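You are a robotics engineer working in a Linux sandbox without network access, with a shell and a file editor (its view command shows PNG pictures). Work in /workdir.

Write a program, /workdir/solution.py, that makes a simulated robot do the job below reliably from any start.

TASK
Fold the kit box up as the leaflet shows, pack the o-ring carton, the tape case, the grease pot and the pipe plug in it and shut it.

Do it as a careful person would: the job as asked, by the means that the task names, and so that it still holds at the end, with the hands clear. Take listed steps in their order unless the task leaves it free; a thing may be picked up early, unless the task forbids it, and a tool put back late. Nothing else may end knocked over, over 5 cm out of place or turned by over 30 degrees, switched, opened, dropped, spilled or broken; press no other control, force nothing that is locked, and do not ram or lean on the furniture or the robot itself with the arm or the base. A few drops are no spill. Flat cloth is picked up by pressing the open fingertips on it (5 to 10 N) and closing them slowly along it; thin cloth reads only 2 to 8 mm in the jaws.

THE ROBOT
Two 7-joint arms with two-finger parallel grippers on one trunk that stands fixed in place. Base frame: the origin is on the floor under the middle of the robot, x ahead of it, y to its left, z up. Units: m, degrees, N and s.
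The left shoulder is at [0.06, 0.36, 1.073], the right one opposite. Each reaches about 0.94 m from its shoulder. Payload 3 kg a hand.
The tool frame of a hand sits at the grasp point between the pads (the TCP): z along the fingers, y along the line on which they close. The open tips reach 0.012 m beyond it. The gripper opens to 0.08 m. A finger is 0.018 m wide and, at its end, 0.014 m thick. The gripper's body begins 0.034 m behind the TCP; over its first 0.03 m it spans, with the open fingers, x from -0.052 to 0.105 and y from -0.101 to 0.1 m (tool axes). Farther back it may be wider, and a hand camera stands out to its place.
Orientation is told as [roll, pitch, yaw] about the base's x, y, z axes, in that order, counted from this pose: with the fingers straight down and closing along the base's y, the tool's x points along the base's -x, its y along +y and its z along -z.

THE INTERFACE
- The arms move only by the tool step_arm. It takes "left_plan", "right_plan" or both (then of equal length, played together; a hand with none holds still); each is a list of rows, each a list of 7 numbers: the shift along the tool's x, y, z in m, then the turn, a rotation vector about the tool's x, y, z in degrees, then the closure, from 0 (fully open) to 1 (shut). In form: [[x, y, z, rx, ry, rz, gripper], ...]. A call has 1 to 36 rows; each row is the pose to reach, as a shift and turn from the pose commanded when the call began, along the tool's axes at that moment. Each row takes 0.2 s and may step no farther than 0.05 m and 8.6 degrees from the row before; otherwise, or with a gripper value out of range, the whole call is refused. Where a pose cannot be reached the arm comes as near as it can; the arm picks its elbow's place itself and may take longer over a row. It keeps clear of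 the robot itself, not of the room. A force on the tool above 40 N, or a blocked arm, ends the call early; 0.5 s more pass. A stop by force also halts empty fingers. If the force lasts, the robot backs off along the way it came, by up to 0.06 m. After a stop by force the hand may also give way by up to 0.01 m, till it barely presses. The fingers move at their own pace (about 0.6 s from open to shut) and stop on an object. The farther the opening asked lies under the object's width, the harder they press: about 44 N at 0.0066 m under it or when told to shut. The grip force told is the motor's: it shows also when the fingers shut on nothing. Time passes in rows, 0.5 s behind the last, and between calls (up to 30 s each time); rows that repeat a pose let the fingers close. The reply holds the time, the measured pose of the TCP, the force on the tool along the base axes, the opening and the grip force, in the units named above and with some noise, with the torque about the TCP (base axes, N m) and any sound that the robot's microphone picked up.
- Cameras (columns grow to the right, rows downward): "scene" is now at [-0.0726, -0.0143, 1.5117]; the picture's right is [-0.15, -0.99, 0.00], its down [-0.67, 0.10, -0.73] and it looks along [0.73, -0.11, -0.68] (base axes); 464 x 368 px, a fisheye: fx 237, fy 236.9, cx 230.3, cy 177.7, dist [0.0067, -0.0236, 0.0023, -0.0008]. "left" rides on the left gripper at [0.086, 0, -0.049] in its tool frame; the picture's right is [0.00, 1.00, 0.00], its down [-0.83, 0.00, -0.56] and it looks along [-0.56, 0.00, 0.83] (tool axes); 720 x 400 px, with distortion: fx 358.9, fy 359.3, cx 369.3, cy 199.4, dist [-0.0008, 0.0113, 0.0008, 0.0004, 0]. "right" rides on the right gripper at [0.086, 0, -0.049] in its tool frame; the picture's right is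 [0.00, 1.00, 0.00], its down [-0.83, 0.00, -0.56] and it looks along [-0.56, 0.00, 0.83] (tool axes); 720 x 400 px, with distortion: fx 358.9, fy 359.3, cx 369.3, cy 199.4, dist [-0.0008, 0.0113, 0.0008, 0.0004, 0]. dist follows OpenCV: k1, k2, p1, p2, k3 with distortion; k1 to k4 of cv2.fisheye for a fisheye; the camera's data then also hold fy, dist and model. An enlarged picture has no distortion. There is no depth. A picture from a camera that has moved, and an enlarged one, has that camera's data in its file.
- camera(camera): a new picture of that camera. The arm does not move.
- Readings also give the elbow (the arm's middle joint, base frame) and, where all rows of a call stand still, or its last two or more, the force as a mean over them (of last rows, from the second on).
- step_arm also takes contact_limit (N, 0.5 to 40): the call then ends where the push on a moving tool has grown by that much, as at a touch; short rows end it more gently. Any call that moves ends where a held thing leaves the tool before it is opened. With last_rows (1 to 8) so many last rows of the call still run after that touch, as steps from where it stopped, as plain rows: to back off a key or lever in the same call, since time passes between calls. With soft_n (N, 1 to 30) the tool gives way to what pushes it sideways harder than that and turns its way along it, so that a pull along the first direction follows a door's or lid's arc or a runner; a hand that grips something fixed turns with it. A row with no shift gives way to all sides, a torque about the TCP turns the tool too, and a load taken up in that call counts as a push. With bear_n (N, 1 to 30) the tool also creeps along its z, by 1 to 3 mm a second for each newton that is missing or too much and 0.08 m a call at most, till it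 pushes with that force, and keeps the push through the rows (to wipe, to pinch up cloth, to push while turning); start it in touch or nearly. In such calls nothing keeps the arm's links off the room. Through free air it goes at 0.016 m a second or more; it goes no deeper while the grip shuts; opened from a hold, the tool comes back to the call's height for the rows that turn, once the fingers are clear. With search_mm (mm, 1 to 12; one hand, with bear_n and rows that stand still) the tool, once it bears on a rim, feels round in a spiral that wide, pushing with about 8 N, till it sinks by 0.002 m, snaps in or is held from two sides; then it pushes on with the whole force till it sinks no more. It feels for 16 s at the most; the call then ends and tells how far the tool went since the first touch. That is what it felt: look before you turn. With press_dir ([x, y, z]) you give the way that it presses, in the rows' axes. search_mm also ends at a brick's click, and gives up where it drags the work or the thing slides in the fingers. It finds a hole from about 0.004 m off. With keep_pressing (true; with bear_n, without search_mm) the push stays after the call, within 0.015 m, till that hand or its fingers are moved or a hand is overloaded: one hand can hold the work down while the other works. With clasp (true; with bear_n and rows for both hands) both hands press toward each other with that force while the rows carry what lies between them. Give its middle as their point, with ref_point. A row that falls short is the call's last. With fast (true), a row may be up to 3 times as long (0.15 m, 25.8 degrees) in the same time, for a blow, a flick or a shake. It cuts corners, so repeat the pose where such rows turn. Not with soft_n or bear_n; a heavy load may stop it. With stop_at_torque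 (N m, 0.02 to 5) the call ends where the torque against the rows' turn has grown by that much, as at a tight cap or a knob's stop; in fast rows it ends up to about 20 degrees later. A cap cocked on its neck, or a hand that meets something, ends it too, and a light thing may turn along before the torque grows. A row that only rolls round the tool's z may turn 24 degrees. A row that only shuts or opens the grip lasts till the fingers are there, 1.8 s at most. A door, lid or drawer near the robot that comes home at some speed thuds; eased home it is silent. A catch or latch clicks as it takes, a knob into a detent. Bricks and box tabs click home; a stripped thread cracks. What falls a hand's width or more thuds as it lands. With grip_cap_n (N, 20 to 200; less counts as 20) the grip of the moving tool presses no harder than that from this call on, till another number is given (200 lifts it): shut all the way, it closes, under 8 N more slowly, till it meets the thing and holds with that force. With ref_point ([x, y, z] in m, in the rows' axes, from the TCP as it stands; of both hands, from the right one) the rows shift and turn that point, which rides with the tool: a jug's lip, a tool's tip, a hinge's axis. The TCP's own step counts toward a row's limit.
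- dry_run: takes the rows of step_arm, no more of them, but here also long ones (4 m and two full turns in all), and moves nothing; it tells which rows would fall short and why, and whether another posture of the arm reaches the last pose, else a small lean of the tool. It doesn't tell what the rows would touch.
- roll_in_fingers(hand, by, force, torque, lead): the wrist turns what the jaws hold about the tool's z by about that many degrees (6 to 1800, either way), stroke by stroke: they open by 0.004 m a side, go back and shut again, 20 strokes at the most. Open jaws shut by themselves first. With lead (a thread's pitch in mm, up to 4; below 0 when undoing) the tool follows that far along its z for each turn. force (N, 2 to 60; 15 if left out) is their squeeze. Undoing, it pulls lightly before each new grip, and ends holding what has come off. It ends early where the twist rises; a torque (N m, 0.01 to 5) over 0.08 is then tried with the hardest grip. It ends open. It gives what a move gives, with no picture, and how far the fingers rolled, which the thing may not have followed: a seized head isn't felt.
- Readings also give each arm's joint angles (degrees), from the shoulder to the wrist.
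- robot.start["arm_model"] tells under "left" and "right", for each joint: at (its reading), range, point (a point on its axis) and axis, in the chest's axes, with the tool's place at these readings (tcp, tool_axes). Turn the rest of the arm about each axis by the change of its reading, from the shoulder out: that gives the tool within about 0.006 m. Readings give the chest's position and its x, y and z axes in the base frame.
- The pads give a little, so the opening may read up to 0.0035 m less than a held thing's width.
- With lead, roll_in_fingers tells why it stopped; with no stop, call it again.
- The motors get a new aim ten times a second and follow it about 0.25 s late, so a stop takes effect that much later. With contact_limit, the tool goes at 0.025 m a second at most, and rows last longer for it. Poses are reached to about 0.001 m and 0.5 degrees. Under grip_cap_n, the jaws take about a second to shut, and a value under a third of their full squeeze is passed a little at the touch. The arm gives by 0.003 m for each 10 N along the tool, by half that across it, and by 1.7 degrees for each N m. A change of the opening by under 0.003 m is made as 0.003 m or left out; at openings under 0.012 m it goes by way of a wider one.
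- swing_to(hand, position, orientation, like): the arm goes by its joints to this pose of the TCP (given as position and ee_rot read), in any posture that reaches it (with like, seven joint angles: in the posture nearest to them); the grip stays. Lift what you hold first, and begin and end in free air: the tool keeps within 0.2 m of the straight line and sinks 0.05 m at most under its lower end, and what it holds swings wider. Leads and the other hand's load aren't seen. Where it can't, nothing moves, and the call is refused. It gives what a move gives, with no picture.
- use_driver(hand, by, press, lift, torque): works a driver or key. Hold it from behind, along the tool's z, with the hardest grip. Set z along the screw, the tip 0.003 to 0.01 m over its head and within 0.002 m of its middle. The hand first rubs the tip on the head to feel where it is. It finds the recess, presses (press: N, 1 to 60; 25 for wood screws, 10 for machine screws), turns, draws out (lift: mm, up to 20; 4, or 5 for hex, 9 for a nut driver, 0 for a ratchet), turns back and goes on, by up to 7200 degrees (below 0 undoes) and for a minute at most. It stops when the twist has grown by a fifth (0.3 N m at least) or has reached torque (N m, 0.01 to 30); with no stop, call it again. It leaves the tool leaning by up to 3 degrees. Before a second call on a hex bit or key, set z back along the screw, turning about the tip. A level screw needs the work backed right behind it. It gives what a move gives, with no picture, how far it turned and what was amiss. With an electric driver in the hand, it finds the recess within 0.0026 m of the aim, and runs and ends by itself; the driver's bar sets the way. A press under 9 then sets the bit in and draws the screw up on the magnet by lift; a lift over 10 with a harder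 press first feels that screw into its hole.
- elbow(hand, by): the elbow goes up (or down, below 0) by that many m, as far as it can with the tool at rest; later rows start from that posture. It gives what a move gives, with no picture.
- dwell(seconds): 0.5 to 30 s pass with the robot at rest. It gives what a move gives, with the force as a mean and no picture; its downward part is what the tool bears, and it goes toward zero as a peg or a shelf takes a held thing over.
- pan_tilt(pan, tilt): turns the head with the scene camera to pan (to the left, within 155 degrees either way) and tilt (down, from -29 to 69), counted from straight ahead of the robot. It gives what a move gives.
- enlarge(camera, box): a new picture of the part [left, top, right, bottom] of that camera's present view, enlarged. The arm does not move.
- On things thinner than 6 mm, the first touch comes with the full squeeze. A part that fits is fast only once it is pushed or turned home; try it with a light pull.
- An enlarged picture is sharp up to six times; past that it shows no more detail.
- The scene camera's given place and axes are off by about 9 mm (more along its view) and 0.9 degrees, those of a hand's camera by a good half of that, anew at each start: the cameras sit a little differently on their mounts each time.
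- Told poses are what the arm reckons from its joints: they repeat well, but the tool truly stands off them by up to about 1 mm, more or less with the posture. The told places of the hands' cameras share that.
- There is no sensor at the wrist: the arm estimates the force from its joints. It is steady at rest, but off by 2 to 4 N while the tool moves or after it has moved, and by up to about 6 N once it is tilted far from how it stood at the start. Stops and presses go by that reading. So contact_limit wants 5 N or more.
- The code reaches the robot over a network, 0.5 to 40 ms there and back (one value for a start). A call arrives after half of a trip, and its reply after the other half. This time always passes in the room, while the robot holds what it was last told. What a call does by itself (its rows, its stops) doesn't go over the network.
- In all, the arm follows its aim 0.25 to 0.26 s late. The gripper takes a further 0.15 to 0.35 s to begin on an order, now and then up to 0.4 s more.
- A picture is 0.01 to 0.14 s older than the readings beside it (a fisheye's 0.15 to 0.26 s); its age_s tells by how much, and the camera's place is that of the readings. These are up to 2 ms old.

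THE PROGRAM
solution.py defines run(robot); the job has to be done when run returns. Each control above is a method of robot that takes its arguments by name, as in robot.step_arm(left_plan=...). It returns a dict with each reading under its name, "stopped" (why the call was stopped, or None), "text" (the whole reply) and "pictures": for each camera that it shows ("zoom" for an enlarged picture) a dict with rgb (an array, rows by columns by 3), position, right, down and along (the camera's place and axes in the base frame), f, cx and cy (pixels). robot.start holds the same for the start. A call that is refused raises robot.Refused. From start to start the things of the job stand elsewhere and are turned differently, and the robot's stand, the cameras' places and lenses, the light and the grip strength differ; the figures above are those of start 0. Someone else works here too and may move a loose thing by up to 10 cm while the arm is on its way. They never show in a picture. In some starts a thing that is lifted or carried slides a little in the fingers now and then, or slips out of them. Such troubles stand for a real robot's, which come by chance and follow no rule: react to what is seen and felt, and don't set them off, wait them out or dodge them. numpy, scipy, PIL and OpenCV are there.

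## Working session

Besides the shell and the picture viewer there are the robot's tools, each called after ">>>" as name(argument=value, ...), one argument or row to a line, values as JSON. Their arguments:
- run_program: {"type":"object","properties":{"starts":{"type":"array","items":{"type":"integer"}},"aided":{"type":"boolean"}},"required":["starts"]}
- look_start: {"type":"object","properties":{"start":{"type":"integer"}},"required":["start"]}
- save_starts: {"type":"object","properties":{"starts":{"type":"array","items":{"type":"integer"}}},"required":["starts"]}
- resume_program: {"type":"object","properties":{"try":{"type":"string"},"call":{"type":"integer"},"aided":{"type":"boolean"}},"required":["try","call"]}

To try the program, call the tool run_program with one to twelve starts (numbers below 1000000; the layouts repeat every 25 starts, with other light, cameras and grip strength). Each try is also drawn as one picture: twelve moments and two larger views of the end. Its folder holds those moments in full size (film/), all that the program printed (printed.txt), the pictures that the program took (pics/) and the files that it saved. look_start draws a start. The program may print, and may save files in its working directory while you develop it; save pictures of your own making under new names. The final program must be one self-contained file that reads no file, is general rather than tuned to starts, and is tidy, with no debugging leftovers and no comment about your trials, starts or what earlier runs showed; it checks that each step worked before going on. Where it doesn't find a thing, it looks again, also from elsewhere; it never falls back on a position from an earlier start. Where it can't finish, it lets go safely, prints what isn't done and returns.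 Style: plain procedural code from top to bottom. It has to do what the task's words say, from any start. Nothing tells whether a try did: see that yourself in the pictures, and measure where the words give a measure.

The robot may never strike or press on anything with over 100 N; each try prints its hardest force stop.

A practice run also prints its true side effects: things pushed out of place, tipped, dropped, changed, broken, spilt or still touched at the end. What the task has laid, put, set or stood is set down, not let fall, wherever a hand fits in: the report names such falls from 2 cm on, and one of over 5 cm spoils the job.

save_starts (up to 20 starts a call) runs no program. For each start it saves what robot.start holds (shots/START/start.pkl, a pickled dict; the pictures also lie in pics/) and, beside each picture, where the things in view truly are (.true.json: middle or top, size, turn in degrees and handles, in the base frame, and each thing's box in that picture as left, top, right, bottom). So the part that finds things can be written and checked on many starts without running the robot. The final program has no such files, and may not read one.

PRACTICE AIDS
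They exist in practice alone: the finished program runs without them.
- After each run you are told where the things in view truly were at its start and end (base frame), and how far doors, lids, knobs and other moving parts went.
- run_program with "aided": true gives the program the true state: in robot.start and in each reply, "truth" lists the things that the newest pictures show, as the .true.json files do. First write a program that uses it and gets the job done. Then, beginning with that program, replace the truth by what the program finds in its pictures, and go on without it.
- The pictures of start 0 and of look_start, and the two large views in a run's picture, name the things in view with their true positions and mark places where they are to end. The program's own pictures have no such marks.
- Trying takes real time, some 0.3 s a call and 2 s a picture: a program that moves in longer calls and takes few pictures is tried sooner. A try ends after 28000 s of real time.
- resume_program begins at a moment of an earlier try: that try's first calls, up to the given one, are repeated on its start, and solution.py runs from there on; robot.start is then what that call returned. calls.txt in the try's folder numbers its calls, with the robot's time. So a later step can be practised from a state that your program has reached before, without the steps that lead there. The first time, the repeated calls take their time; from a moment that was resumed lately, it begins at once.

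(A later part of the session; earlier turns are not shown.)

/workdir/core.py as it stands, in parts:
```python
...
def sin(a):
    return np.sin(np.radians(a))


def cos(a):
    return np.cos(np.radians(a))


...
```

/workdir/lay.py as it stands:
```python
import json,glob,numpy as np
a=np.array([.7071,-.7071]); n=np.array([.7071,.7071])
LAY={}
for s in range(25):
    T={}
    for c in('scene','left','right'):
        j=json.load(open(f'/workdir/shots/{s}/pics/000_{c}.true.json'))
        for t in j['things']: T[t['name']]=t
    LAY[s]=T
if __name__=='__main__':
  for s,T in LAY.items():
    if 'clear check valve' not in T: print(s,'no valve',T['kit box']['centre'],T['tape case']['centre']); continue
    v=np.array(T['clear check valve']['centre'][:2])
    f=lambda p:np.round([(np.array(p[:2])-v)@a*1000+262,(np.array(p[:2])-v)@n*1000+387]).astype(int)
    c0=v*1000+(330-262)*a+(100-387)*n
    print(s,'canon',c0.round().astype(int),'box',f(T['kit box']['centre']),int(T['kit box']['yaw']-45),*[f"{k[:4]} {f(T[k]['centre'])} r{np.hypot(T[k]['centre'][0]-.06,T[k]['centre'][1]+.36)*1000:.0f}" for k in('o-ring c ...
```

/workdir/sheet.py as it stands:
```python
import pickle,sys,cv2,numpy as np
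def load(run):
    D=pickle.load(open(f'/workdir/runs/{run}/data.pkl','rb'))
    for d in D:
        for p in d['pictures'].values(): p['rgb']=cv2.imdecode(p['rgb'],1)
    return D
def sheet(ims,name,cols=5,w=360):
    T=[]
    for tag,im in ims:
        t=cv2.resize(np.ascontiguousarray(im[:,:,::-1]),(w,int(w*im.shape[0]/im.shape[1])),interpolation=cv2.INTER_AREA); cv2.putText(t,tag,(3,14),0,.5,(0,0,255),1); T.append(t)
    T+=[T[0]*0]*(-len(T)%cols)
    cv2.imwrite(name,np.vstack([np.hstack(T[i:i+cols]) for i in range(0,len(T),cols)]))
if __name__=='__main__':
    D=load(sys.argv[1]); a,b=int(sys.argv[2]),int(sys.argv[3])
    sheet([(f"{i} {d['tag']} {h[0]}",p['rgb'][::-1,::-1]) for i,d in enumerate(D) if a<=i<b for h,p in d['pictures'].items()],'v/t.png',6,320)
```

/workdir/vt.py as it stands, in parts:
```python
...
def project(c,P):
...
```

View /workdir/v/s_left.png

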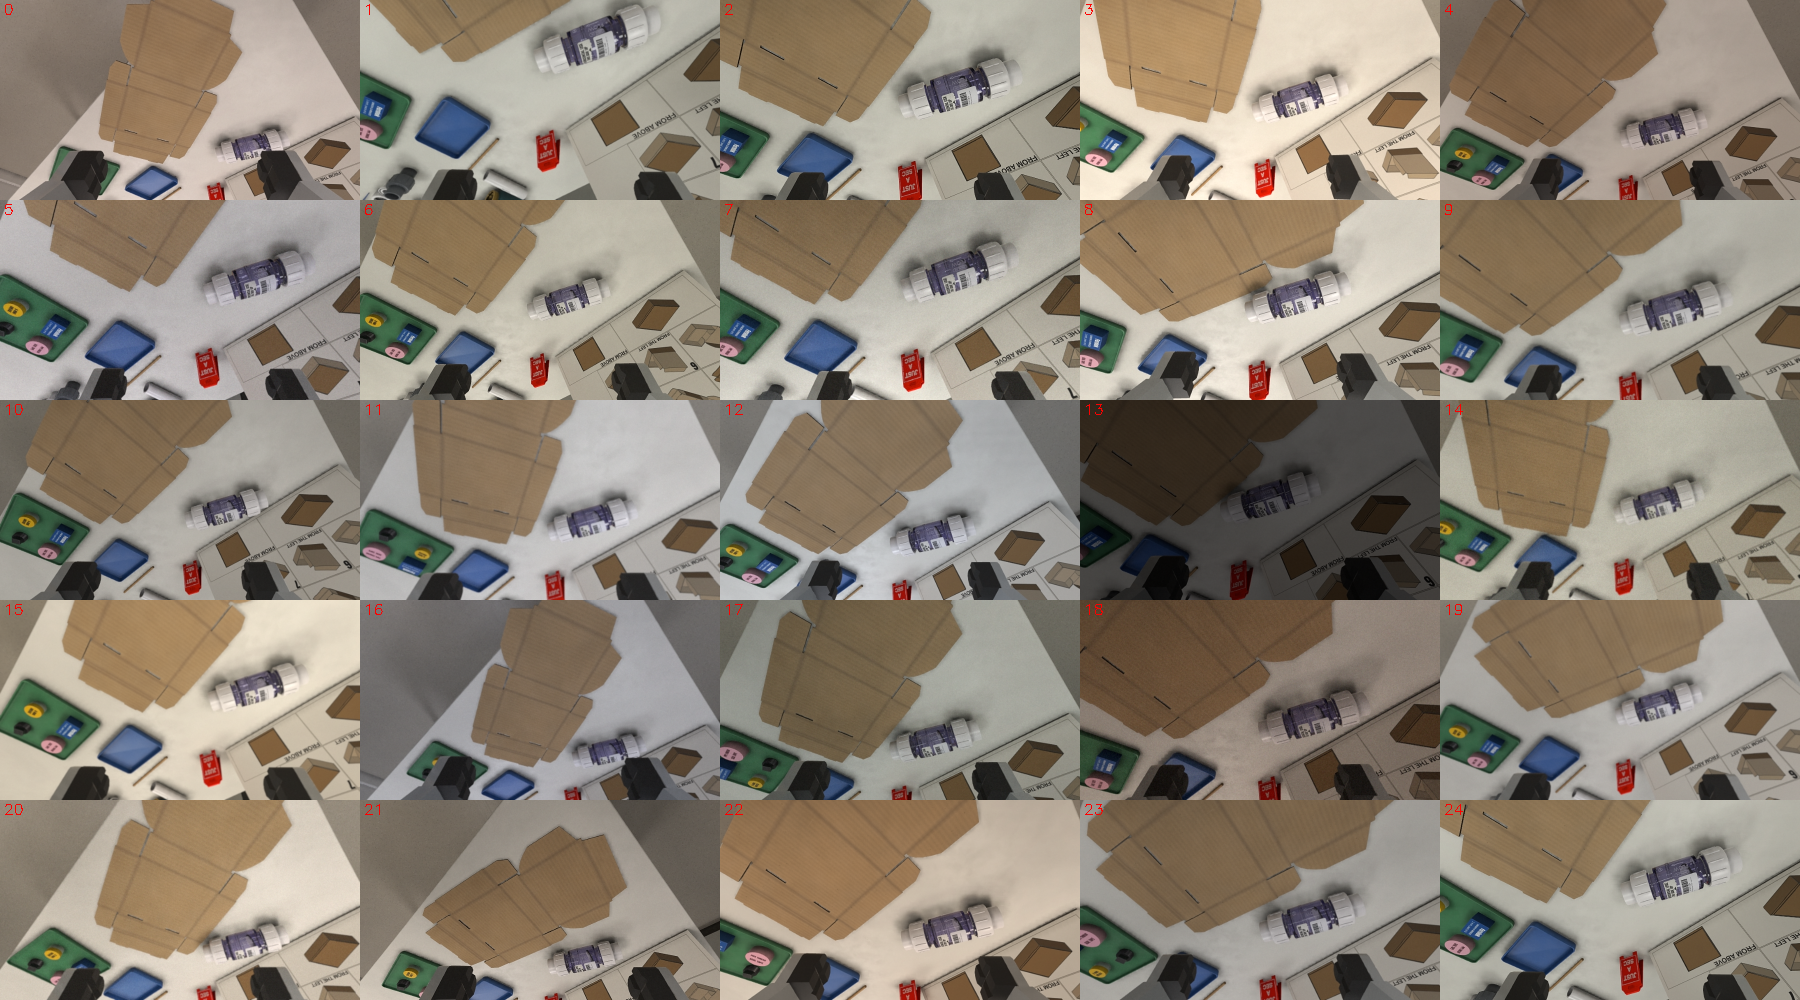

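View /workdir/v/s_scene.png

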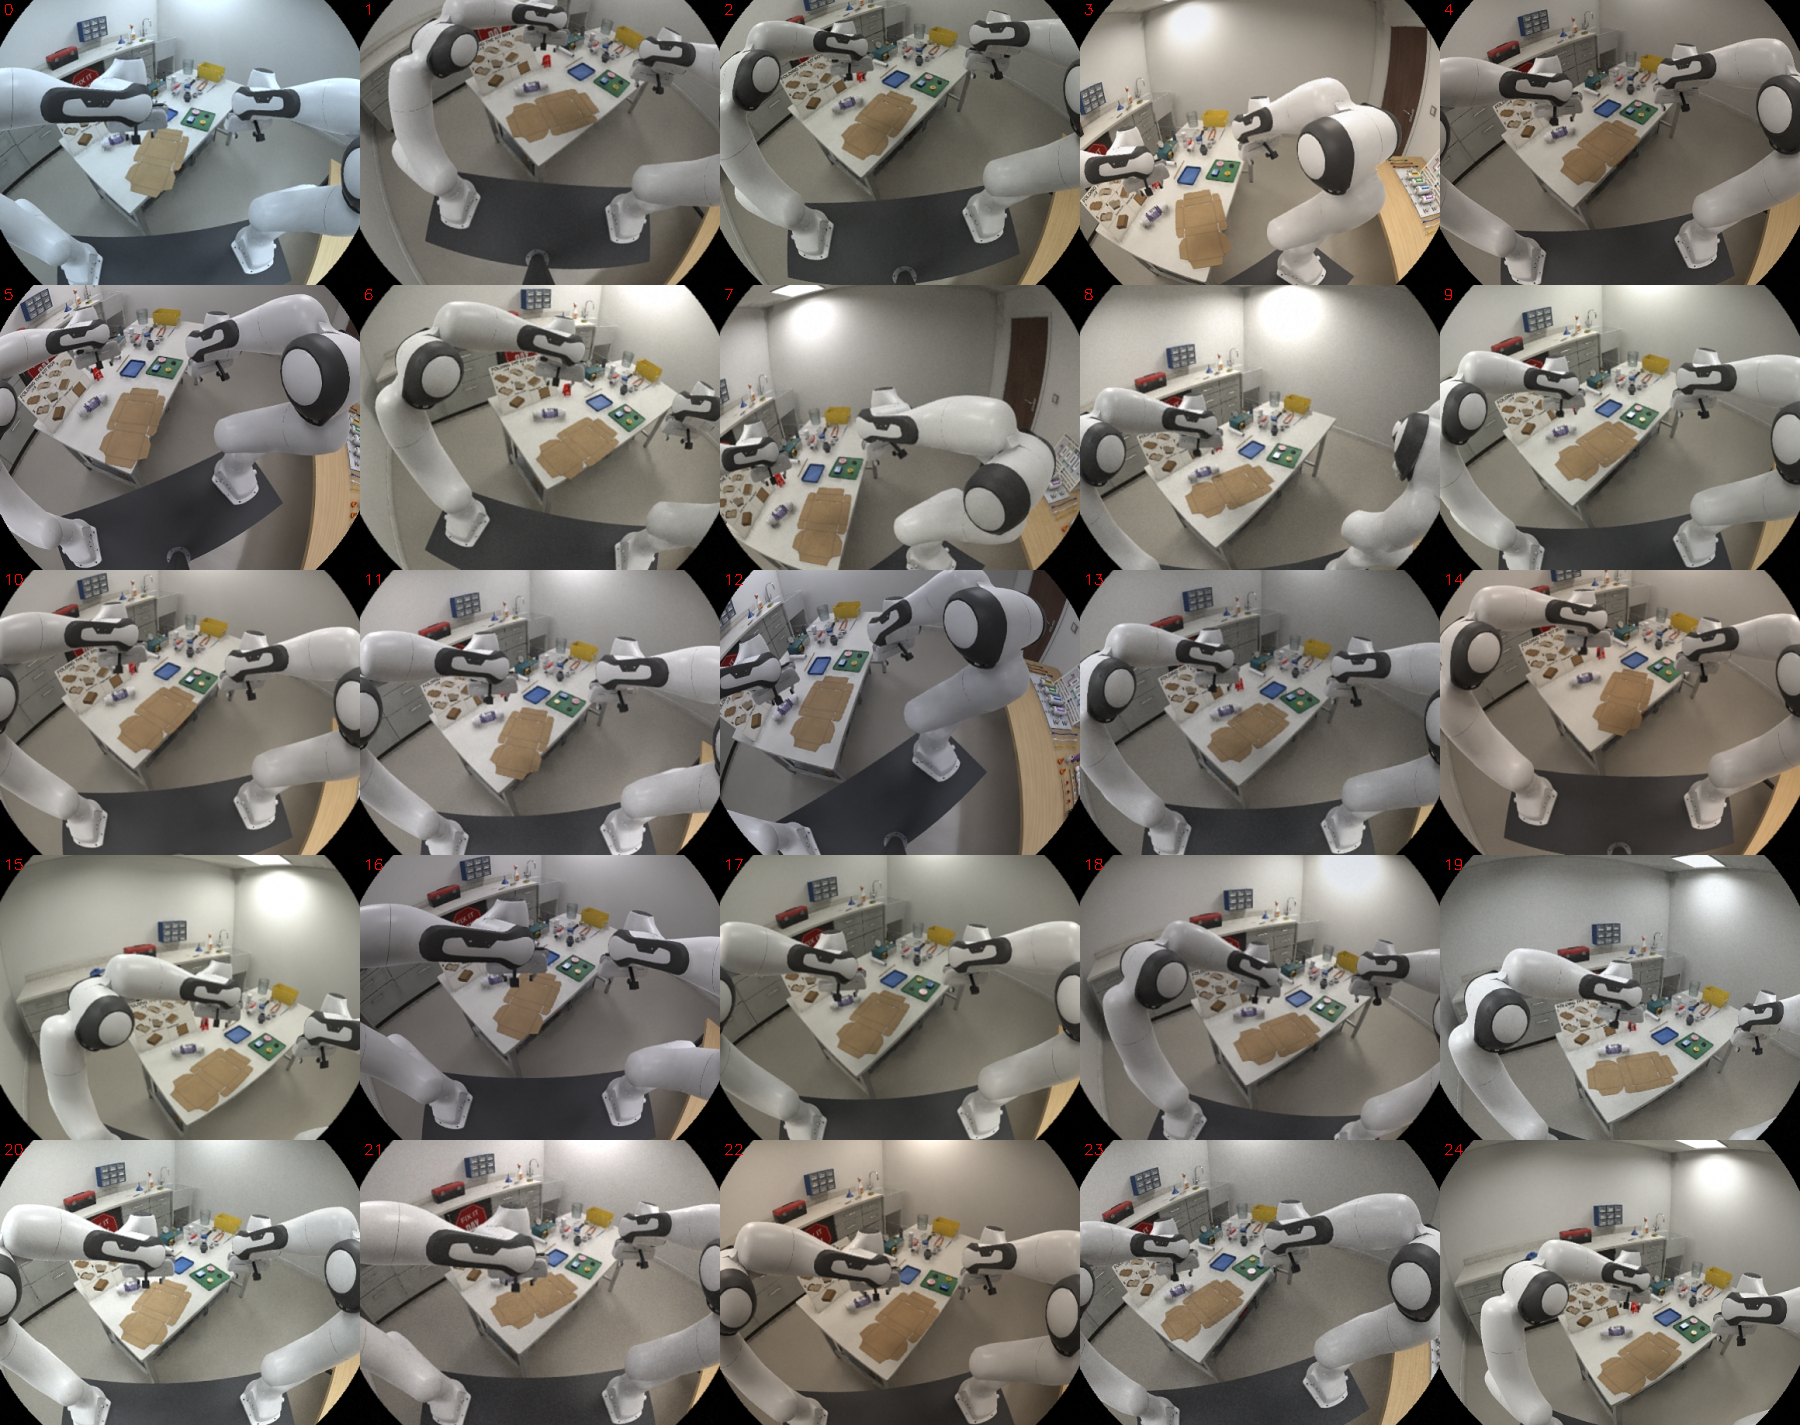

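```bash
cd /workdir; cat > t.py <<'E'
import numpy as np
from sheet import load
np.set_printoptions(precision=1,suppress=True,linewidth=220)
def turned(xy,a):
    a=np.radians(a); return np.asarray(xy)@np.array([[np.cos(a),np.sin(a)],[-np.sin(a),np.cos(a)]])
R={r:load(r) for r in ('055_start3','055_start4','055_start5','055_start22')}
import collections
for r,D in R.items():
    D[:]=[d for i,d in enumerate(D) if not(d['tag']=='dragged' and D[i+1]['tag']=='dragged')]
N=min(len(D) for D in R.values())
for i in range(N):
    s=f"{R['055_start3'][i]['tag']:20s}"
    for r,D in R.items():
        d=D[i]; e=d['frame']-d['before']; s+=' %5.1f %5.1f %5.1f |'%(*turned(e[:2],-d['frame'][2]),e[2])
    a=R['055_start3'][i]['ang']
    print(s,' '.join(f"{''.join(w[0] for w in k.split())}={v:.0f}" for k,v in a.items() if abs(v)>1.5) if i<30 else '')
d=R['055_start3'][20]
for k,v in d['truth'].items(): print(k,v)
E
python3 t.py
```

```text
view a                 0.0  -0.2  -0.0 |   0.0  -0.2  -0.0 |  -0.2  -0.2   0.2 |  -0.0   0.1   0.0 | 
view b                -0.0   0.0   0.0 |   0.1   0.0  -0.0 |   0.0   0.0  -0.0 |   0.0   0.0  -0.0 | 
dragged               -0.1  -3.3  -1.9 | -73.0 -23.1   0.3 |   1.3  -5.0  -1.9 |  -0.9  -6.1   0.0 | 
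above                 -0.0   0.0   0.0 |   0.1  -0.1   0.1 |   0.0  -0.0   0.0 |   0.0   0.0   0.0 | 
held                   0.1   0.1   0.1 |   0.0   0.3  -0.1 |   0.1   0.1  -0.1 |   0.0   0.0   0.0 | 
done                  -0.3  -0.8   0.3 |  -0.0  -0.3   0.1 |   0.3  -0.9   0.4 |   0.3  -0.3  -0.0 | rfe=-31 rs=86 rbe=-28
above                  0.0  -0.0   0.1 |  -0.1  -0.0  -0.0 |  -0.0   0.0  -0.0 |  -0.2  -0.0   0.2 | rfe=-31 rs=86 rbe=-28
held                   0.2  -0.0  -0.0 |   0.7   0.4   0.2 |   0.2  -0.1  -0.1 |   0.9   0.4   0.1 | rfe=-31 rs=86 rbe=-28
done                   0.9   2.6   0.4 |   0.6   3.4   0.4 |   1.2   2.4   0.5 |   0.5   2.2   0.2 | lfe=-26 rfe=-31 ls=86 rs=86 rbe=-28 lbe=-29
ears                  -0.0   0.0  -0.0 |  -0.0  -0.0  -0.0 |   0.0   0.1   0.0 |   0.1  -0.1  -0.0 | lfe=-26 rfe=-31 ls=86 rs=86 rbe=-28 lbe=-29
ears done              0.1   0.0   0.0 |   0.0   0.2  -0.0 |   0.1  -0.5   0.1 |   0.1   0.3   0.1 | lfe=85 rfe=86 ls=86 rs=77 rbe=85 lbe=85
front                  0.1  -0.2   0.2 |  -0.1   0.1  -0.2 |   0.1  -0.1   0.1 |   0.1   0.2  -0.1 | lfe=85 rfe=86 ls=86 rs=77 rbe=85 lbe=85
pitched                0.0   0.0   0.0 |   0.0   0.0   0.0 |   0.0   0.0   0.0 |   0.0   0.0   0.0 | bw=7 lfe=85 rfe=86 ls=86 rs=90 rbe=85 lbe=85
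upright                0.0   0.0   0.0 |   0.0   0.0   0.0 |   0.0   0.0   0.0 |   0.0   0.0   0.0 | fw=83 wt=7 iw=6 lfe=89 rfe=89 ls=85 rs=91 rbe=85 lbe=85
front done             0.0   1.4  -0.1 |  -0.4   2.8   0.1 |  -0.7   1.7   0.0 |  -0.6   1.3   0.0 | fw=89 wt=90 iw=90 lfe=90 rfe=90 ls=89 rs=90 rbe=85 lbe=85
above                 -0.1  -0.1   0.1 |  -0.1  -0.2  -0.1 |  -0.0  -0.0  -0.1 |   0.0   0.0   0.0 | fw=89 wt=90 iw=90 lfe=90 rfe=90 ls=89 rs=89 rbe=85 lbe=85
held                  -0.1   0.1  -0.1 |  -0.1   1.0   0.1 |   0.0   0.0   0.0 |   0.1   0.2   0.0 | fw=89 wt=90 iw=90 lfe=90 rfe=90 ls=89 rs=89 rbe=85 lbe=85
done                  -0.6   0.7   0.6 |  -0.2   0.5   0.3 |  -0.8   0.2   0.4 |  -0.7   0.1   0.4 | fw=89 wt=90 iw=90 rlw=93 lfe=90 rfe=90 ls=89 rs=89 rbe=85 lbe=85
above                  0.1  -0.1  -0.1 |   0.0   0.0   0.0 |   0.0  -0.1  -0.0 |  -0.0  -0.1  -0.0 | fw=89 wt=90 iw=90 rlw=93 lfe=90 rfe=90 ls=89 rs=89 rbe=85 lbe=85
held                   0.0   0.0   0.0 |   0.1   0.2   0.0 |   0.1  -0.0  -0.1 |   0.2   0.0   0.0 | fw=89 wt=90 iw=90 rlw=93 lfe=90 rfe=90 ls=89 rs=89 rbe=85 lbe=85
done                   0.8   2.7   0.3 |   1.5   5.0   0.5 |   0.9   3.4   0.3 |   0.7   3.4   0.2 | fw=89 wt=90 iw=90 llw=96 rlw=93 lfe=90 rfe=90 ls=89 rs=89 rbe=85 lbe=85
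flap                   0.0   0.0   0.0 |   0.1  -0.1  -0.0 |   0.0   0.0   0.0 |  -0.0  -0.0  -0.0 | fw=89 wt=90 iw=90 llw=96 rlw=93 lfe=90 rfe=90 ls=89 rs=89 rbe=85 lbe=85
flap held              0.2   0.2   0.0 |   0.3   0.2  -0.2 |   0.0   0.0   0.0 |   0.0   0.0   0.0 | fw=89 wt=90 iw=90 llw=96 rlw=93 lfe=90 rfe=90 ls=89 rs=89 rbe=85 lbe=85
flap pried             4.3  -1.7  -0.9 |   3.9  -1.1  -1.0 |   4.6  -1.8  -0.9 |   4.5  -2.3  -1.3 | fw=89 wt=90 iw=90 lf=50 llw=96 rlw=93 lfe=90 rfe=90 ls=89 rs=89 rbe=85 lbe=85
flap done             -1.2   0.1   0.2 |  -2.4   0.2   0.4 |  -1.9   1.0   0.4 |  -1.3   0.2   0.3 | fw=89 wt=89 iw=90 lf=78 llw=96 rlw=93 lfe=90 rfe=90 ls=89 rs=89 rbe=85 lbe=85
back                   0.2   0.1  -0.1 |   0.0   0.0   0.0 |   0.2   0.1   0.0 |   0.0   0.0   0.0 | fw=89 wt=89 iw=90 lf=78 llw=96 rlw=93 lfe=90 rfe=90 ls=89 rs=89 rbe=85 lbe=85
open                   0.3  -0.5   0.2 |   0.5  -0.2  -0.0 |  -0.2  -0.9   0.1 |  -0.6  -1.4   0.3 | l=10 fw=89 wt=89 iw=90 lf=67 bw=91 llw=95 rlw=93 lfe=90 rfe=90 ls=90 rs=89 rbe=85 lbe=86
tray                   0.0   0.0   0.0 |   0.0   0.0   0.0 |   0.0   0.0   0.0 |   0.0   0.0   0.0 | l=10 fw=89 wt=89 iw=90 lf=67 bw=41 llw=95 rlw=93 lfe=90 rfe=90 ls=90 rs=89 rbe=85 lbe=86
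tape case              0.0   0.0   0.0 |   0.0   0.0   0.0 |   0.0   0.0   0.0 |   0.0   0.0   0.0 | l=10 fw=89 wt=89 iw=90 lf=67 bw=41 llw=95 rlw=93 lfe=90 rfe=90 ls=90 rs=89 rbe=85 lbe=86
carry tape case        0.0   0.0   0.0 |   0.0   0.0   0.0 |   0.0   0.0   0.0 |   0.0   0.0   0.0 | l=10 fw=89 wt=89 iw=90 lf=67 bw=41 llw=95 rlw=93 lfe=90 rfe=90 ls=90 rs=89 rbe=85 lbe=86
o-ring carton          0.0   0.0   0.0 |   0.0   0.0   0.0 |   0.0   0.0   0.0 |   0.0   0.0   0.0 | 
carry o-ring carton    0.0   0.0   0.0 |   0.0   0.0   0.0 |   0.0   0.0   0.0 |   0.0   0.0   0.0 | 
grease pot             0.0   0.0   0.0 |   0.0   0.0   0.0 |   0.0   0.0   0.0 |   0.0   0.0   0.0 | 
carry grease pot       0.0   0.0   0.0 |   0.0   0.0   0.0 |   0.0   0.0   0.0 |   0.0   0.0   0.0 | 
pipe plug              0.0   0.0   0.0 |   0.0   0.0   0.0 |   0.0   0.0   0.0 |   0.0   0.0   0.0 | 
carry pipe plug        0.0   0.0   0.0 |   0.0   0.0   0.0 |   0.0   0.0   0.0 |   0.0   0.0   0.0 | 
packed                 0.4   0.4  -0.1 |   0.2   1.0  -0.2 |   0.0   0.0   0.0 |   0.2  -0.1  -0.1 | 
shut                   1.2  -0.1   0.7 |   1.8  -1.6   1.0 |   1.3  -1.4   0.9 |   2.2  -0.9   0.9 | 
kit box {'name': 'kit box', 'centre': [0.549, -0.199, 0.762], 'size': [0.173, 0.153, 0.003], 'yaw': 48.0, 'tilt': 0, 'foot_top_z': [0.76, 0.763]}
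o-ring carton {'name': 'o-ring carton', 'centre': [0.79, -0.375, 0.775], 'size': [0.056, 0.038, 0.022], 'yaw': -46.0, 'tilt': 0, 'foot_top_z': [0.764, 0.786]}
inside {'name': 'kit box inside', 'top': [0.548, -0.198, 0.763], 'size': [0.146, 0.116], 'yaw': 48.0}
tape case {'name': 'tape case', 'centre': [0.853, -0.443, 0.774], 'size': [0.052, 0.052, 0.02], 'yaw': -46.0, 'tilt': 0, 'foot_top_z': [0.764, 0.784]}
grease pot {'name': 'grease pot', 'centre': [0.73, -0.433, 0.775], 'size': [0.036, 0.036, 0.022], 'yaw': -46.0, 'tilt': 0, 'foot_top_z': [0.764, 0.786]}
left lid wing {'name': 'kit box left lid wing', 'centre': [0.347, -0.126, 0.78], 'handles': [[0.34, -0.118, 0.793]], 'moves': 'turns', 'axis': [-0.75, 0.67, 0.0], 'pivot': [0.348, -0.129, 0.761], 'now': 95.5, 'shut_open': [90.0, 0.0]}
right lid wing {'name': 'kit box right lid wing', 'centre': [0.455, -0.006, 0.78], 'handles': [[0.446, 0.001, 0.793]], 'moves': 'turns', 'axis': [0.75, -0.67, 0.0], 'pivot': [0.458, -0.007, 0.761], 'now': 93.1, 'shut_open': [90.0, 0.0]}
lid {'name': 'kit box lid', 'centre': [0.403, -0.068, 0.761], 'moves': 'turns', 'axis': [0.67, 0.75, 0.0], 'pivot': [0.456, -0.116, 0.761], 'now': 0.0, 'shut_open': [90.0, 0.0]}
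lid flap {'name': 'kit box lid flap', 'centre': [0.335, -0.008, 0.762], 'handles': [[0.326, 0.001, 0.762]], 'moves': 'turns', 'axis': [0.67, 0.75, 0.0], 'pivot': [0.35, -0.021, 0.761], 'now': 0.1, 'shut_open': [90.0, 0.0]}
left back ear {'name': 'kit box left back ear', 'centre': [0.453, -0.193, 0.786], 'handles': [[0.465, -0.177, 0.776]], 'moves': 'turns', 'axis': [0.01, 0.01, -1.0], 'pivot': [0.437, -0.215, 0.786], 'now': 84.7, 'shut_open': [90.0, 0.0]}
back wall {'name': 'kit box back wall', 'centre': [0.474, -0.132, 0.762], 'moves': 'turns', 'axis': [0.67, 0.75, 0.0], 'pivot': [0.492, -0.148, 0.762], 'now': -0.0, 'shut_open': [90.0, 0.0]}
right back ear {'name': 'kit box right back ear', 'centre': [0.533, -0.104, 0.786], 'handles': [[0.518, -0.118, 0.782]], 'moves': 'turns', 'axis': [0.01, 0.01, 1.0], 'pivot': [0.553, -0.086, 0.786], 'now': 84.9, 'shut_open': [90.0, 0.0]}
left side {'name': 'kit box left side', 'centre': [0.492, -0.264, 0.786], 'moves': 'turns', 'axis': [-0.75, 0.67, 0.0], 'pivot': [0.492, -0.264, 0.762], 'now': 89.2, 'shut_open': [90.0, 0.0]}
right side {'name': 'kit box right side', 'centre': [0.607, -0.134, 0.786], 'moves': 'turns', 'axis': [0.75, -0.67, 0.0], 'pivot': [0.607, -0.135, 0.762], 'now': 89.2, 'shut_open': [90.0, 0.0]}
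clear check valve {'name': 'clear check valve', 'centre': [0.653, 0.087, 0.791], 'size': [0.061, 0.061, 0.192], 'yaw': 21.0, 'tilt': 90, 'foot_top_z': [0.76, 0.821]}
left front ear {'name': 'kit box left front ear', 'centre': [0.566, -0.291, 0.786], 'handles': [[0.581, -0.274, 0.777]], 'moves': 'turns', 'axis': [-0.01, -0.01, 1.0], 'pivot': [0.546, -0.313, 0.786], 'now': 89.6, 'shut_open': [90.0, 0.0]}
```

```bash
cd /workdir; cat > t.py <<'E'
import numpy as np,cv2
from sheet import load
D=load('055_start5')
def g(tag,h,k=0): return [d for d in D if d['tag']==tag][k]['pictures'][h]['rgb'][::-1,::-1,::-1]
cv2.imwrite('v/t.png',np.vstack([np.hstack([g('view a','left'),g('view a','right')]),np.hstack([g('above','left',1),g('above','right',1)]),np.hstack([g('ears done','left'),g('ears done','right')])]))
E
python3 t.py
```

```text
(no output)
```

View /workdir/v/t.png

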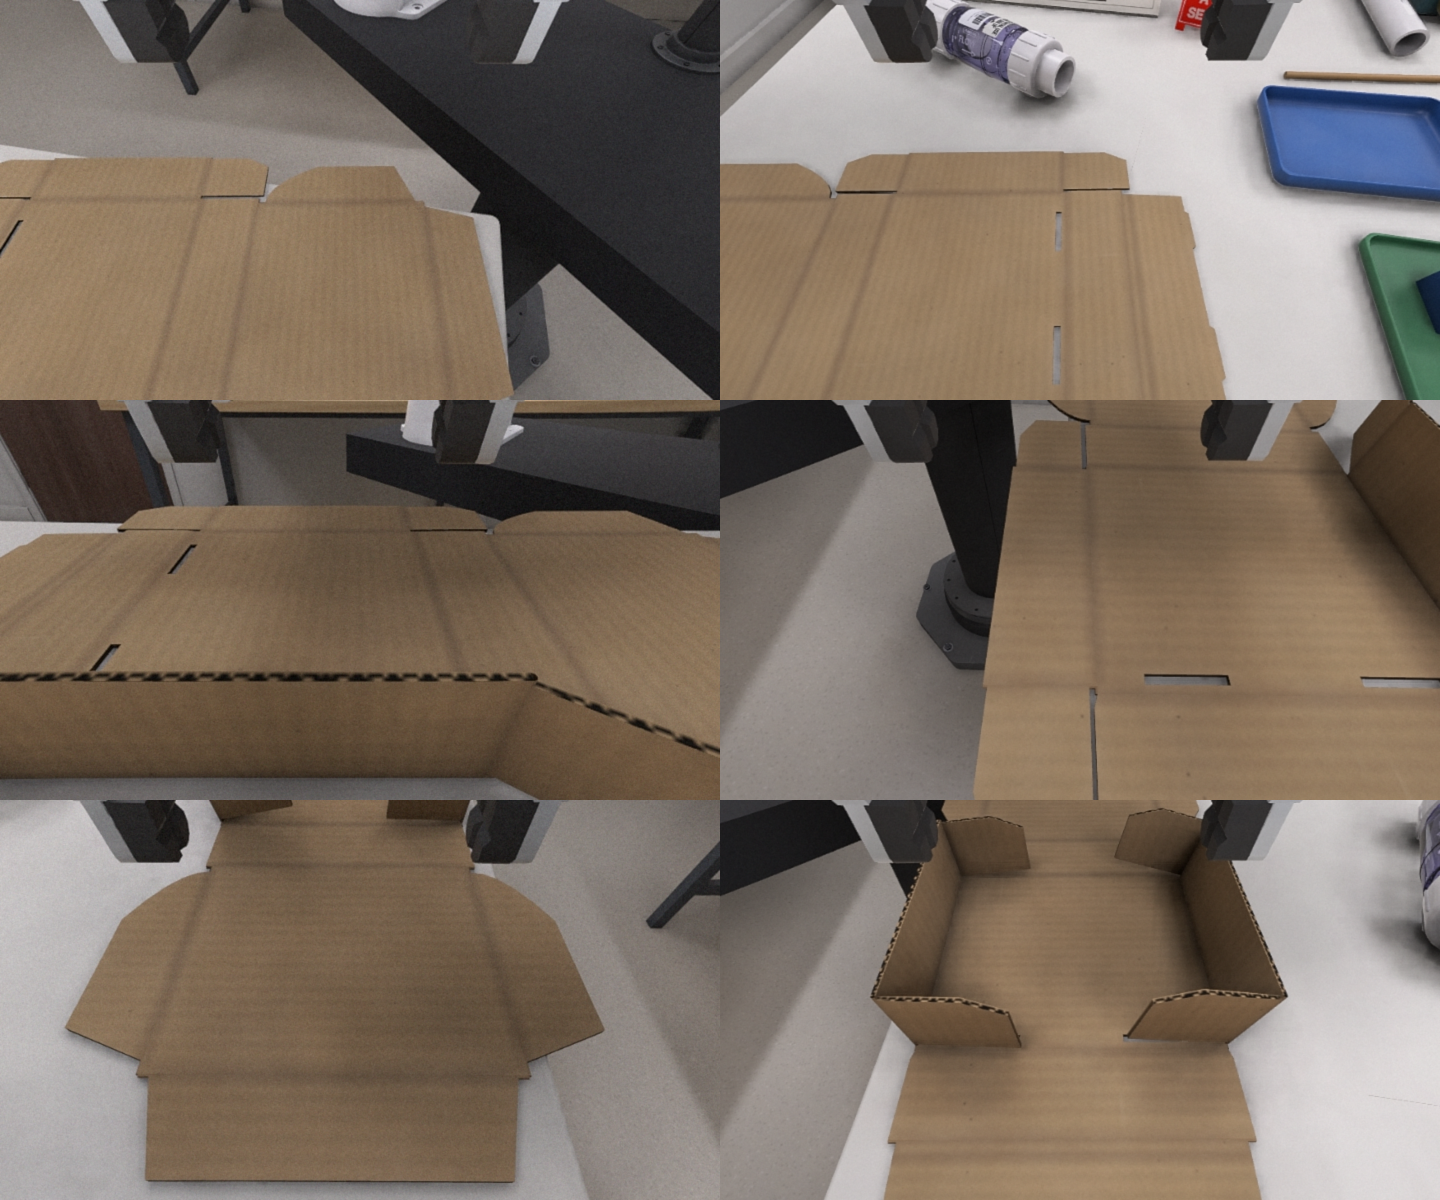

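```bash
cd /workdir; cat > t.py <<'E'
import numpy as np,cv2,pickle
from sheet import load
from lay import LAY
D=load('055_start5')
def g(tag,h,k=0): return [d for d in D if d['tag']==tag][k]['pictures'][h]['rgb'][::-1,::-1,::-1]
cv2.imwrite('v/t.png',np.vstack([np.hstack([g('tray','right'),g('tape case','right')]),np.hstack([g('pipe plug','right'),g('carry o-ring carton','right')]),np.hstack([g('packed','right'),g('shut','right')])]))
for s in (3,4,5,11,22):
    D=load(f'055_start{s}')
    for n in ('tape case','o-ring carton','grease pot','pipe plug'):
        print(s,n,LAY[s][n]['centre'],[d['truth'][n]['centre'] for d in D if d['tag']==n])
E
python3 t.py
```

```text
3 tape case [0.853, -0.443, 0.774] [[0.853, -0.443, 0.774]]
3 o-ring carton [0.79, -0.375, 0.775] [[0.79, -0.375, 0.775]]
3 grease pot [0.73, -0.433, 0.775] [[0.73, -0.433, 0.775]]
3 pipe plug [0.794, -0.5, 0.775] [[0.794, -0.5, 0.775]]
4 tape case [0.952, -0.289, 0.774] [[0.952, -0.289, 0.774]]
4 o-ring carton [0.888, -0.222, 0.775] [[0.888, -0.222, 0.775]]
4 grease pot [0.829, -0.282, 0.775] [[0.829, -0.282, 0.775]]
4 pipe plug [0.895, -0.347, 0.775] [[0.895, -0.347, 0.775]]
5 tape case [0.891, -0.385, 0.774] [[0.891, -0.385, 0.774]]
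5 o-ring carton [0.826, -0.318, 0.775] [[0.826, -0.318, 0.775]]
5 grease pot [0.767, -0.378, 0.775] [[0.767, -0.378, 0.775]]
5 pipe plug [0.833, -0.444, 0.775] [[0.833, -0.444, 0.775]]
11 tape case [0.842, -0.322, 0.774] [[0.842, -0.322, 0.774]]
11 o-ring carton [0.907, -0.255, 0.775] [[0.907, -0.255, 0.775]]
11 grease pot [0.845, -0.198, 0.775] []
11 pipe plug [0.782, -0.267, 0.775] []
22 tape case [0.767, -0.35, 0.774] [[0.767, -0.35, 0.774]]
22 o-ring carton [0.706, -0.42, 0.775] [[0.706, -0.42, 0.775]]
22 grease pot [0.771, -0.474, 0.775] [[0.771, -0.474, 0.775]]
22 pipe plug [0.83, -0.402, 0.775] [[0.83, -0.402, 0.775]]
```

View /workdir/v/t.png

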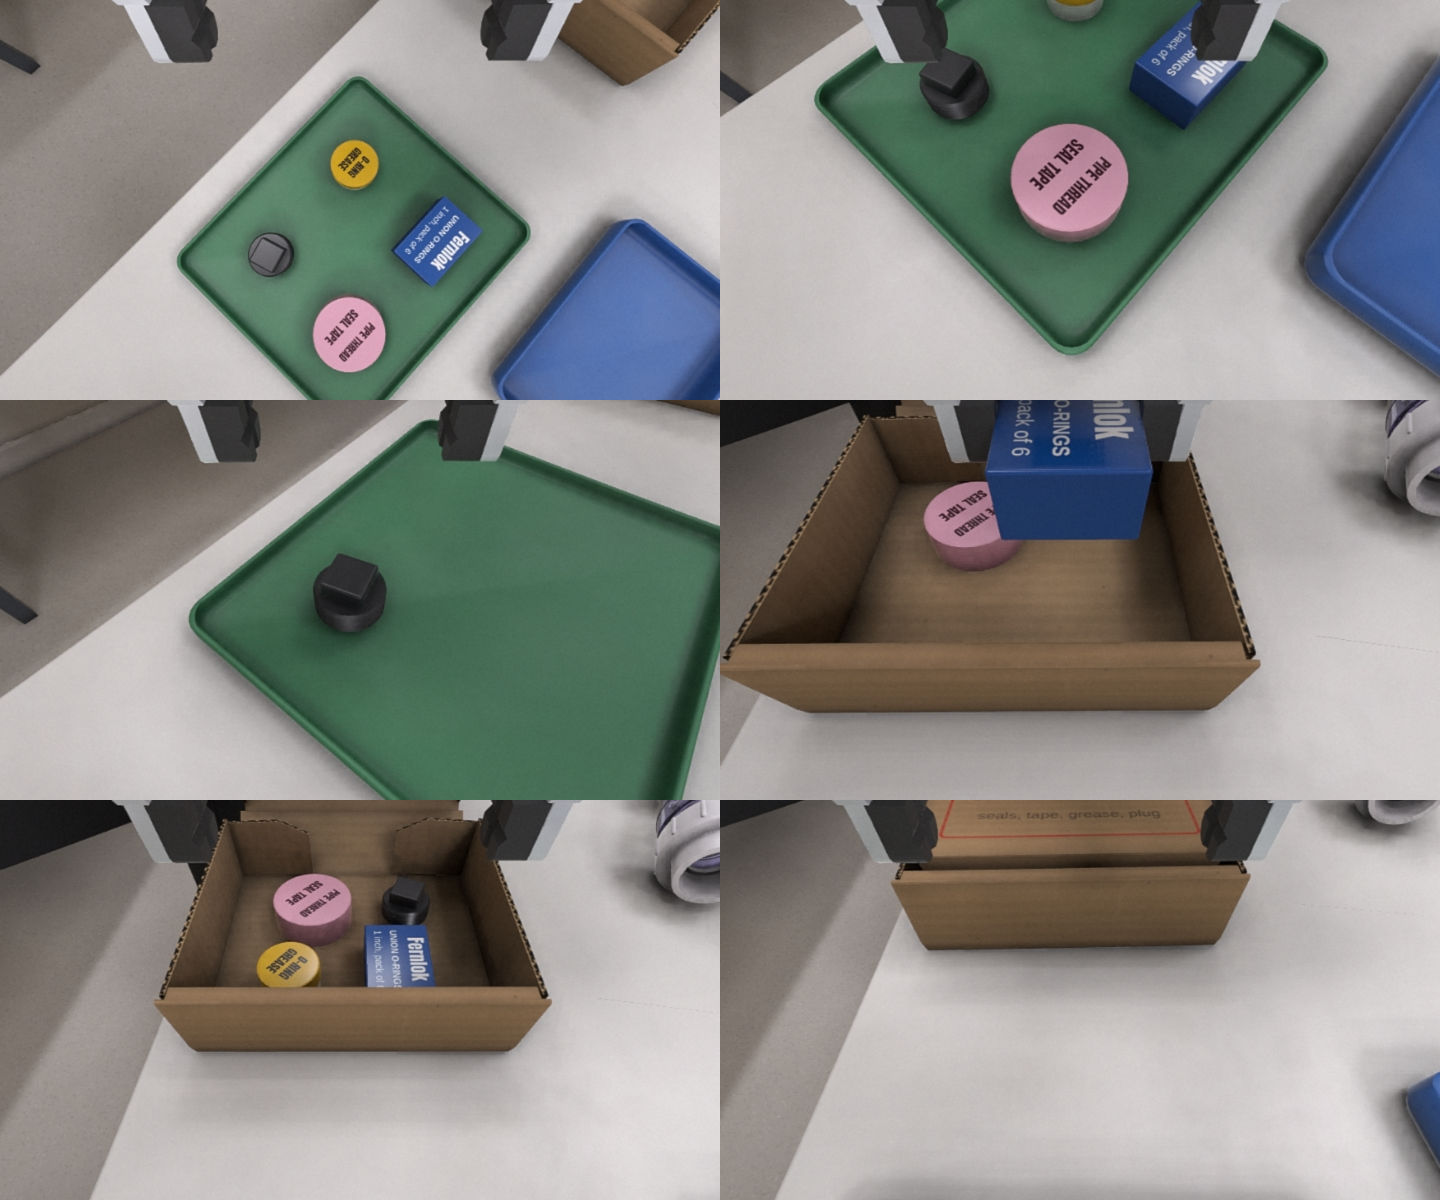

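```bash
cd /workdir; cat > t.py <<'E'
import numpy as np,cv2,pickle
from vt import project
from lay import LAY
np.set_printoptions(precision=2,suppress=True,linewidth=220)
def turned(xy,a):
    a=np.radians(a); return np.asarray(xy)@np.array([[np.cos(a),np.sin(a)],[-np.sin(a),np.cos(a)]])
def med(p,P):
    q=project(p,P).round().astype(int); h,w=p['rgb'].shape[:2]; ok=(q[:,0]>=0)&(q[:,0]<w)&(q[:,1]>=0)&(q[:,1]<h)
    return np.median(p['rgb'][q[ok,1],q[ok,0]],0) if ok.sum()>10 else np.full(3,np.nan)
for s in range(25):
    d=pickle.load(open(f'shots/{s}/start.pkl','rb')); k=LAY[s]['kit box']; out=f'{s:2d}'
    g=np.stack(np.meshgrid(np.linspace(-100,160,14),np.linspace(-70,70,8)),-1).reshape(-1,2)/1000
    P=np.c_[turned(g,k['yaw']-90)+k['centre'][:2],np.full(len(g),.763)]
    for cam in('scene','left','right'):
        p=d['pictures'][cam]; c=med(p,P)
        G=np.stack(np.meshgrid(np.linspace(.4,.95,40),np.linspace(-.3,.3,40)),-1).reshape(-1,2); G=np.c_[G,np.full(len(G),.76)]
        q=project(p,G).round().astype(int); h,w=p['rgb'].shape[:2]; ok=(q[:,0]>=0)&(q[:,0]<w)&(q[:,1]>=0)&(q[:,1]<h)
        px=p['rgb'][q[ok,1],q[ok,0]].astype(float); m=px.min(1); t=np.median(px[m>=np.percentile(m,80)],0)
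        out+=f' | {t.astype(int)} {c/t/(c/t)[1]} {(c/t)[1]:.2f}'
    print(out)
E
python3 t.py
```

```text
 0 | [197 216 226] [1.17 1.   0.78] 0.65 | [211 197 187] [1.17 1.   0.78] 0.63 | [255 255 250] [1.21 1.   0.77] 0.68
 1 | [180 179 173] [1.19 1.   0.78] 0.56 | [194 193 182] [1.18 1.   0.78] 0.61 | [177 172 162] [1.19 1.   0.77] 0.57
 2 | [178 178 167] [1.19 1.   0.77] 0.59 | [196 194 181] [1.19 1.   0.77] 0.58 | [193 192 181] [1.19 1.   0.77] 0.62
 3 | [223 214 199] [1.17 1.   0.77] 0.65 | [245 232 211] [1.18 1.   0.77] 0.62 | [235 221 199] [1.17 1.   0.76] 0.64
 4 | [175 167 157] [1.19 1.   0.77] 0.57 | [176 163 152] [1.19 1.   0.77] 0.59 | [189 185 174] [1.18 1.   0.77] 0.62
 5 | [192 189 189] [1.18 1.   0.78] 0.60 | [186 182 182] [1.18 1.   0.78] 0.62 | [255 255 255] [1.18 1.   0.8 ] 0.68
 6 | [209 207 196] [1.17 1.   0.78] 0.62 | [200 196 179] [1.19 1.   0.77] 0.59 | [229 227 219] [1.16 1.   0.77] 0.66
 7 | [193 190 180] [1.19 1.   0.78] 0.58 | [201 198 188] [1.2  1.   0.78] 0.53 | [193 188 176] [1.17 1.   0.77] 0.61
 8 | [211 207 196] [1.19 1.   0.79] 0.60 | [226 219 206] [1.18 1.   0.78] 0.58 | [225 221 212] [nan nan nan] nan
 9 | [202 201 190] [1.19 1.   0.78] 0.60 | [187 184 173] [1.19 1.   0.77] 0.59 | [236 240 227] [1.16 1.   0.77] 0.65
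10 | [199 194 185] [1.18 1.   0.78] 0.61 | [177 174 166] [1.19 1.   0.78] 0.60 | [249 241 253] [1.16 1.   0.78] 0.66
11 | [204 200 197] [1.18 1.   0.78] 0.60 | [197 196 195] [1.19 1.   0.78] 0.58 | [226 222 216] [1.17 1.   0.79] 0.65
12 | [168 168 172] [1.18 1.   0.79] 0.61 | [189 191 193] [1.18 1.   0.78] 0.61 | [220 220 225] [1.17 1.   0.79] 0.65
13 | [163 162 158] [1.19 1.   0.78] 0.60 | [73 71 69] [1.22 1.   0.74] 0.55 | [193 182 174] [1.19 1.   0.78] 0.62
14 | [191 178 164] [1.19 1.   0.77] 0.62 | [187 184 168] [1.21 1.   0.77] 0.60 | [228 220 204] [1.17 1.   0.77] 0.64
15 | [206 205 192] [1.17 1.   0.77] 0.63 | [230 218 198] [1.18 1.   0.76] 0.61 | [226 227 222] [1.16 1.   0.77] 0.65
16 | [168 165 166] [1.19 1.   0.79] 0.63 | [169 169 173] [1.19 1.   0.79] 0.62 | [207 200 202] [1.18 1.   0.79] 0.67
17 | [169 168 156] [1.18 1.   0.78] 0.60 | [163 164 156] [1.18 1.   0.77] 0.57 | [175 171 159] [1.19 1.   0.77] 0.60
18 | [181 178 173] [1.19 1.   0.77] 0.59 | [153 139 128] [1.2  1.   0.76] 0.55 | [168 163 152] [1.19 1.   0.78] 0.59
19 | [194 195 190] [1.18 1.   0.78] 0.64 | [178 175 171] [1.19 1.   0.78] 0.62 | [194 202 201] [1.18 1.   0.78] 0.64
20 | [226 229 220] [1.16 1.   0.79] 0.69 | [225 214 199] [1.17 1.   0.77] 0.63 | [222 231 227] [1.16 1.   0.78] 0.63
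21 | [193 187 181] [1.18 1.   0.78] 0.67 | [190 181 170] [1.19 1.   0.76] 0.61 | [214 209 200] [1.17 1.   0.77] 0.63
22 | [181 168 151] [1.2  1.   0.77] 0.61 | [214 198 180] [1.19 1.   0.76] 0.60 | [211 201 186] [1.17 1.   0.77] 0.65
23 | [186 184 178] [1.18 1.   0.78] 0.61 | [170 167 161] [1.2  1.   0.78] 0.58 | [211 207 198] [1.17 1.   0.78] 0.62
24 | [198 196 185] [1.19 1.   0.78] 0.58 | [186 184 174] [1.2  1.   0.77] 0.62 | [209 204 191] [1.18 1.   0.77] 0.61
```

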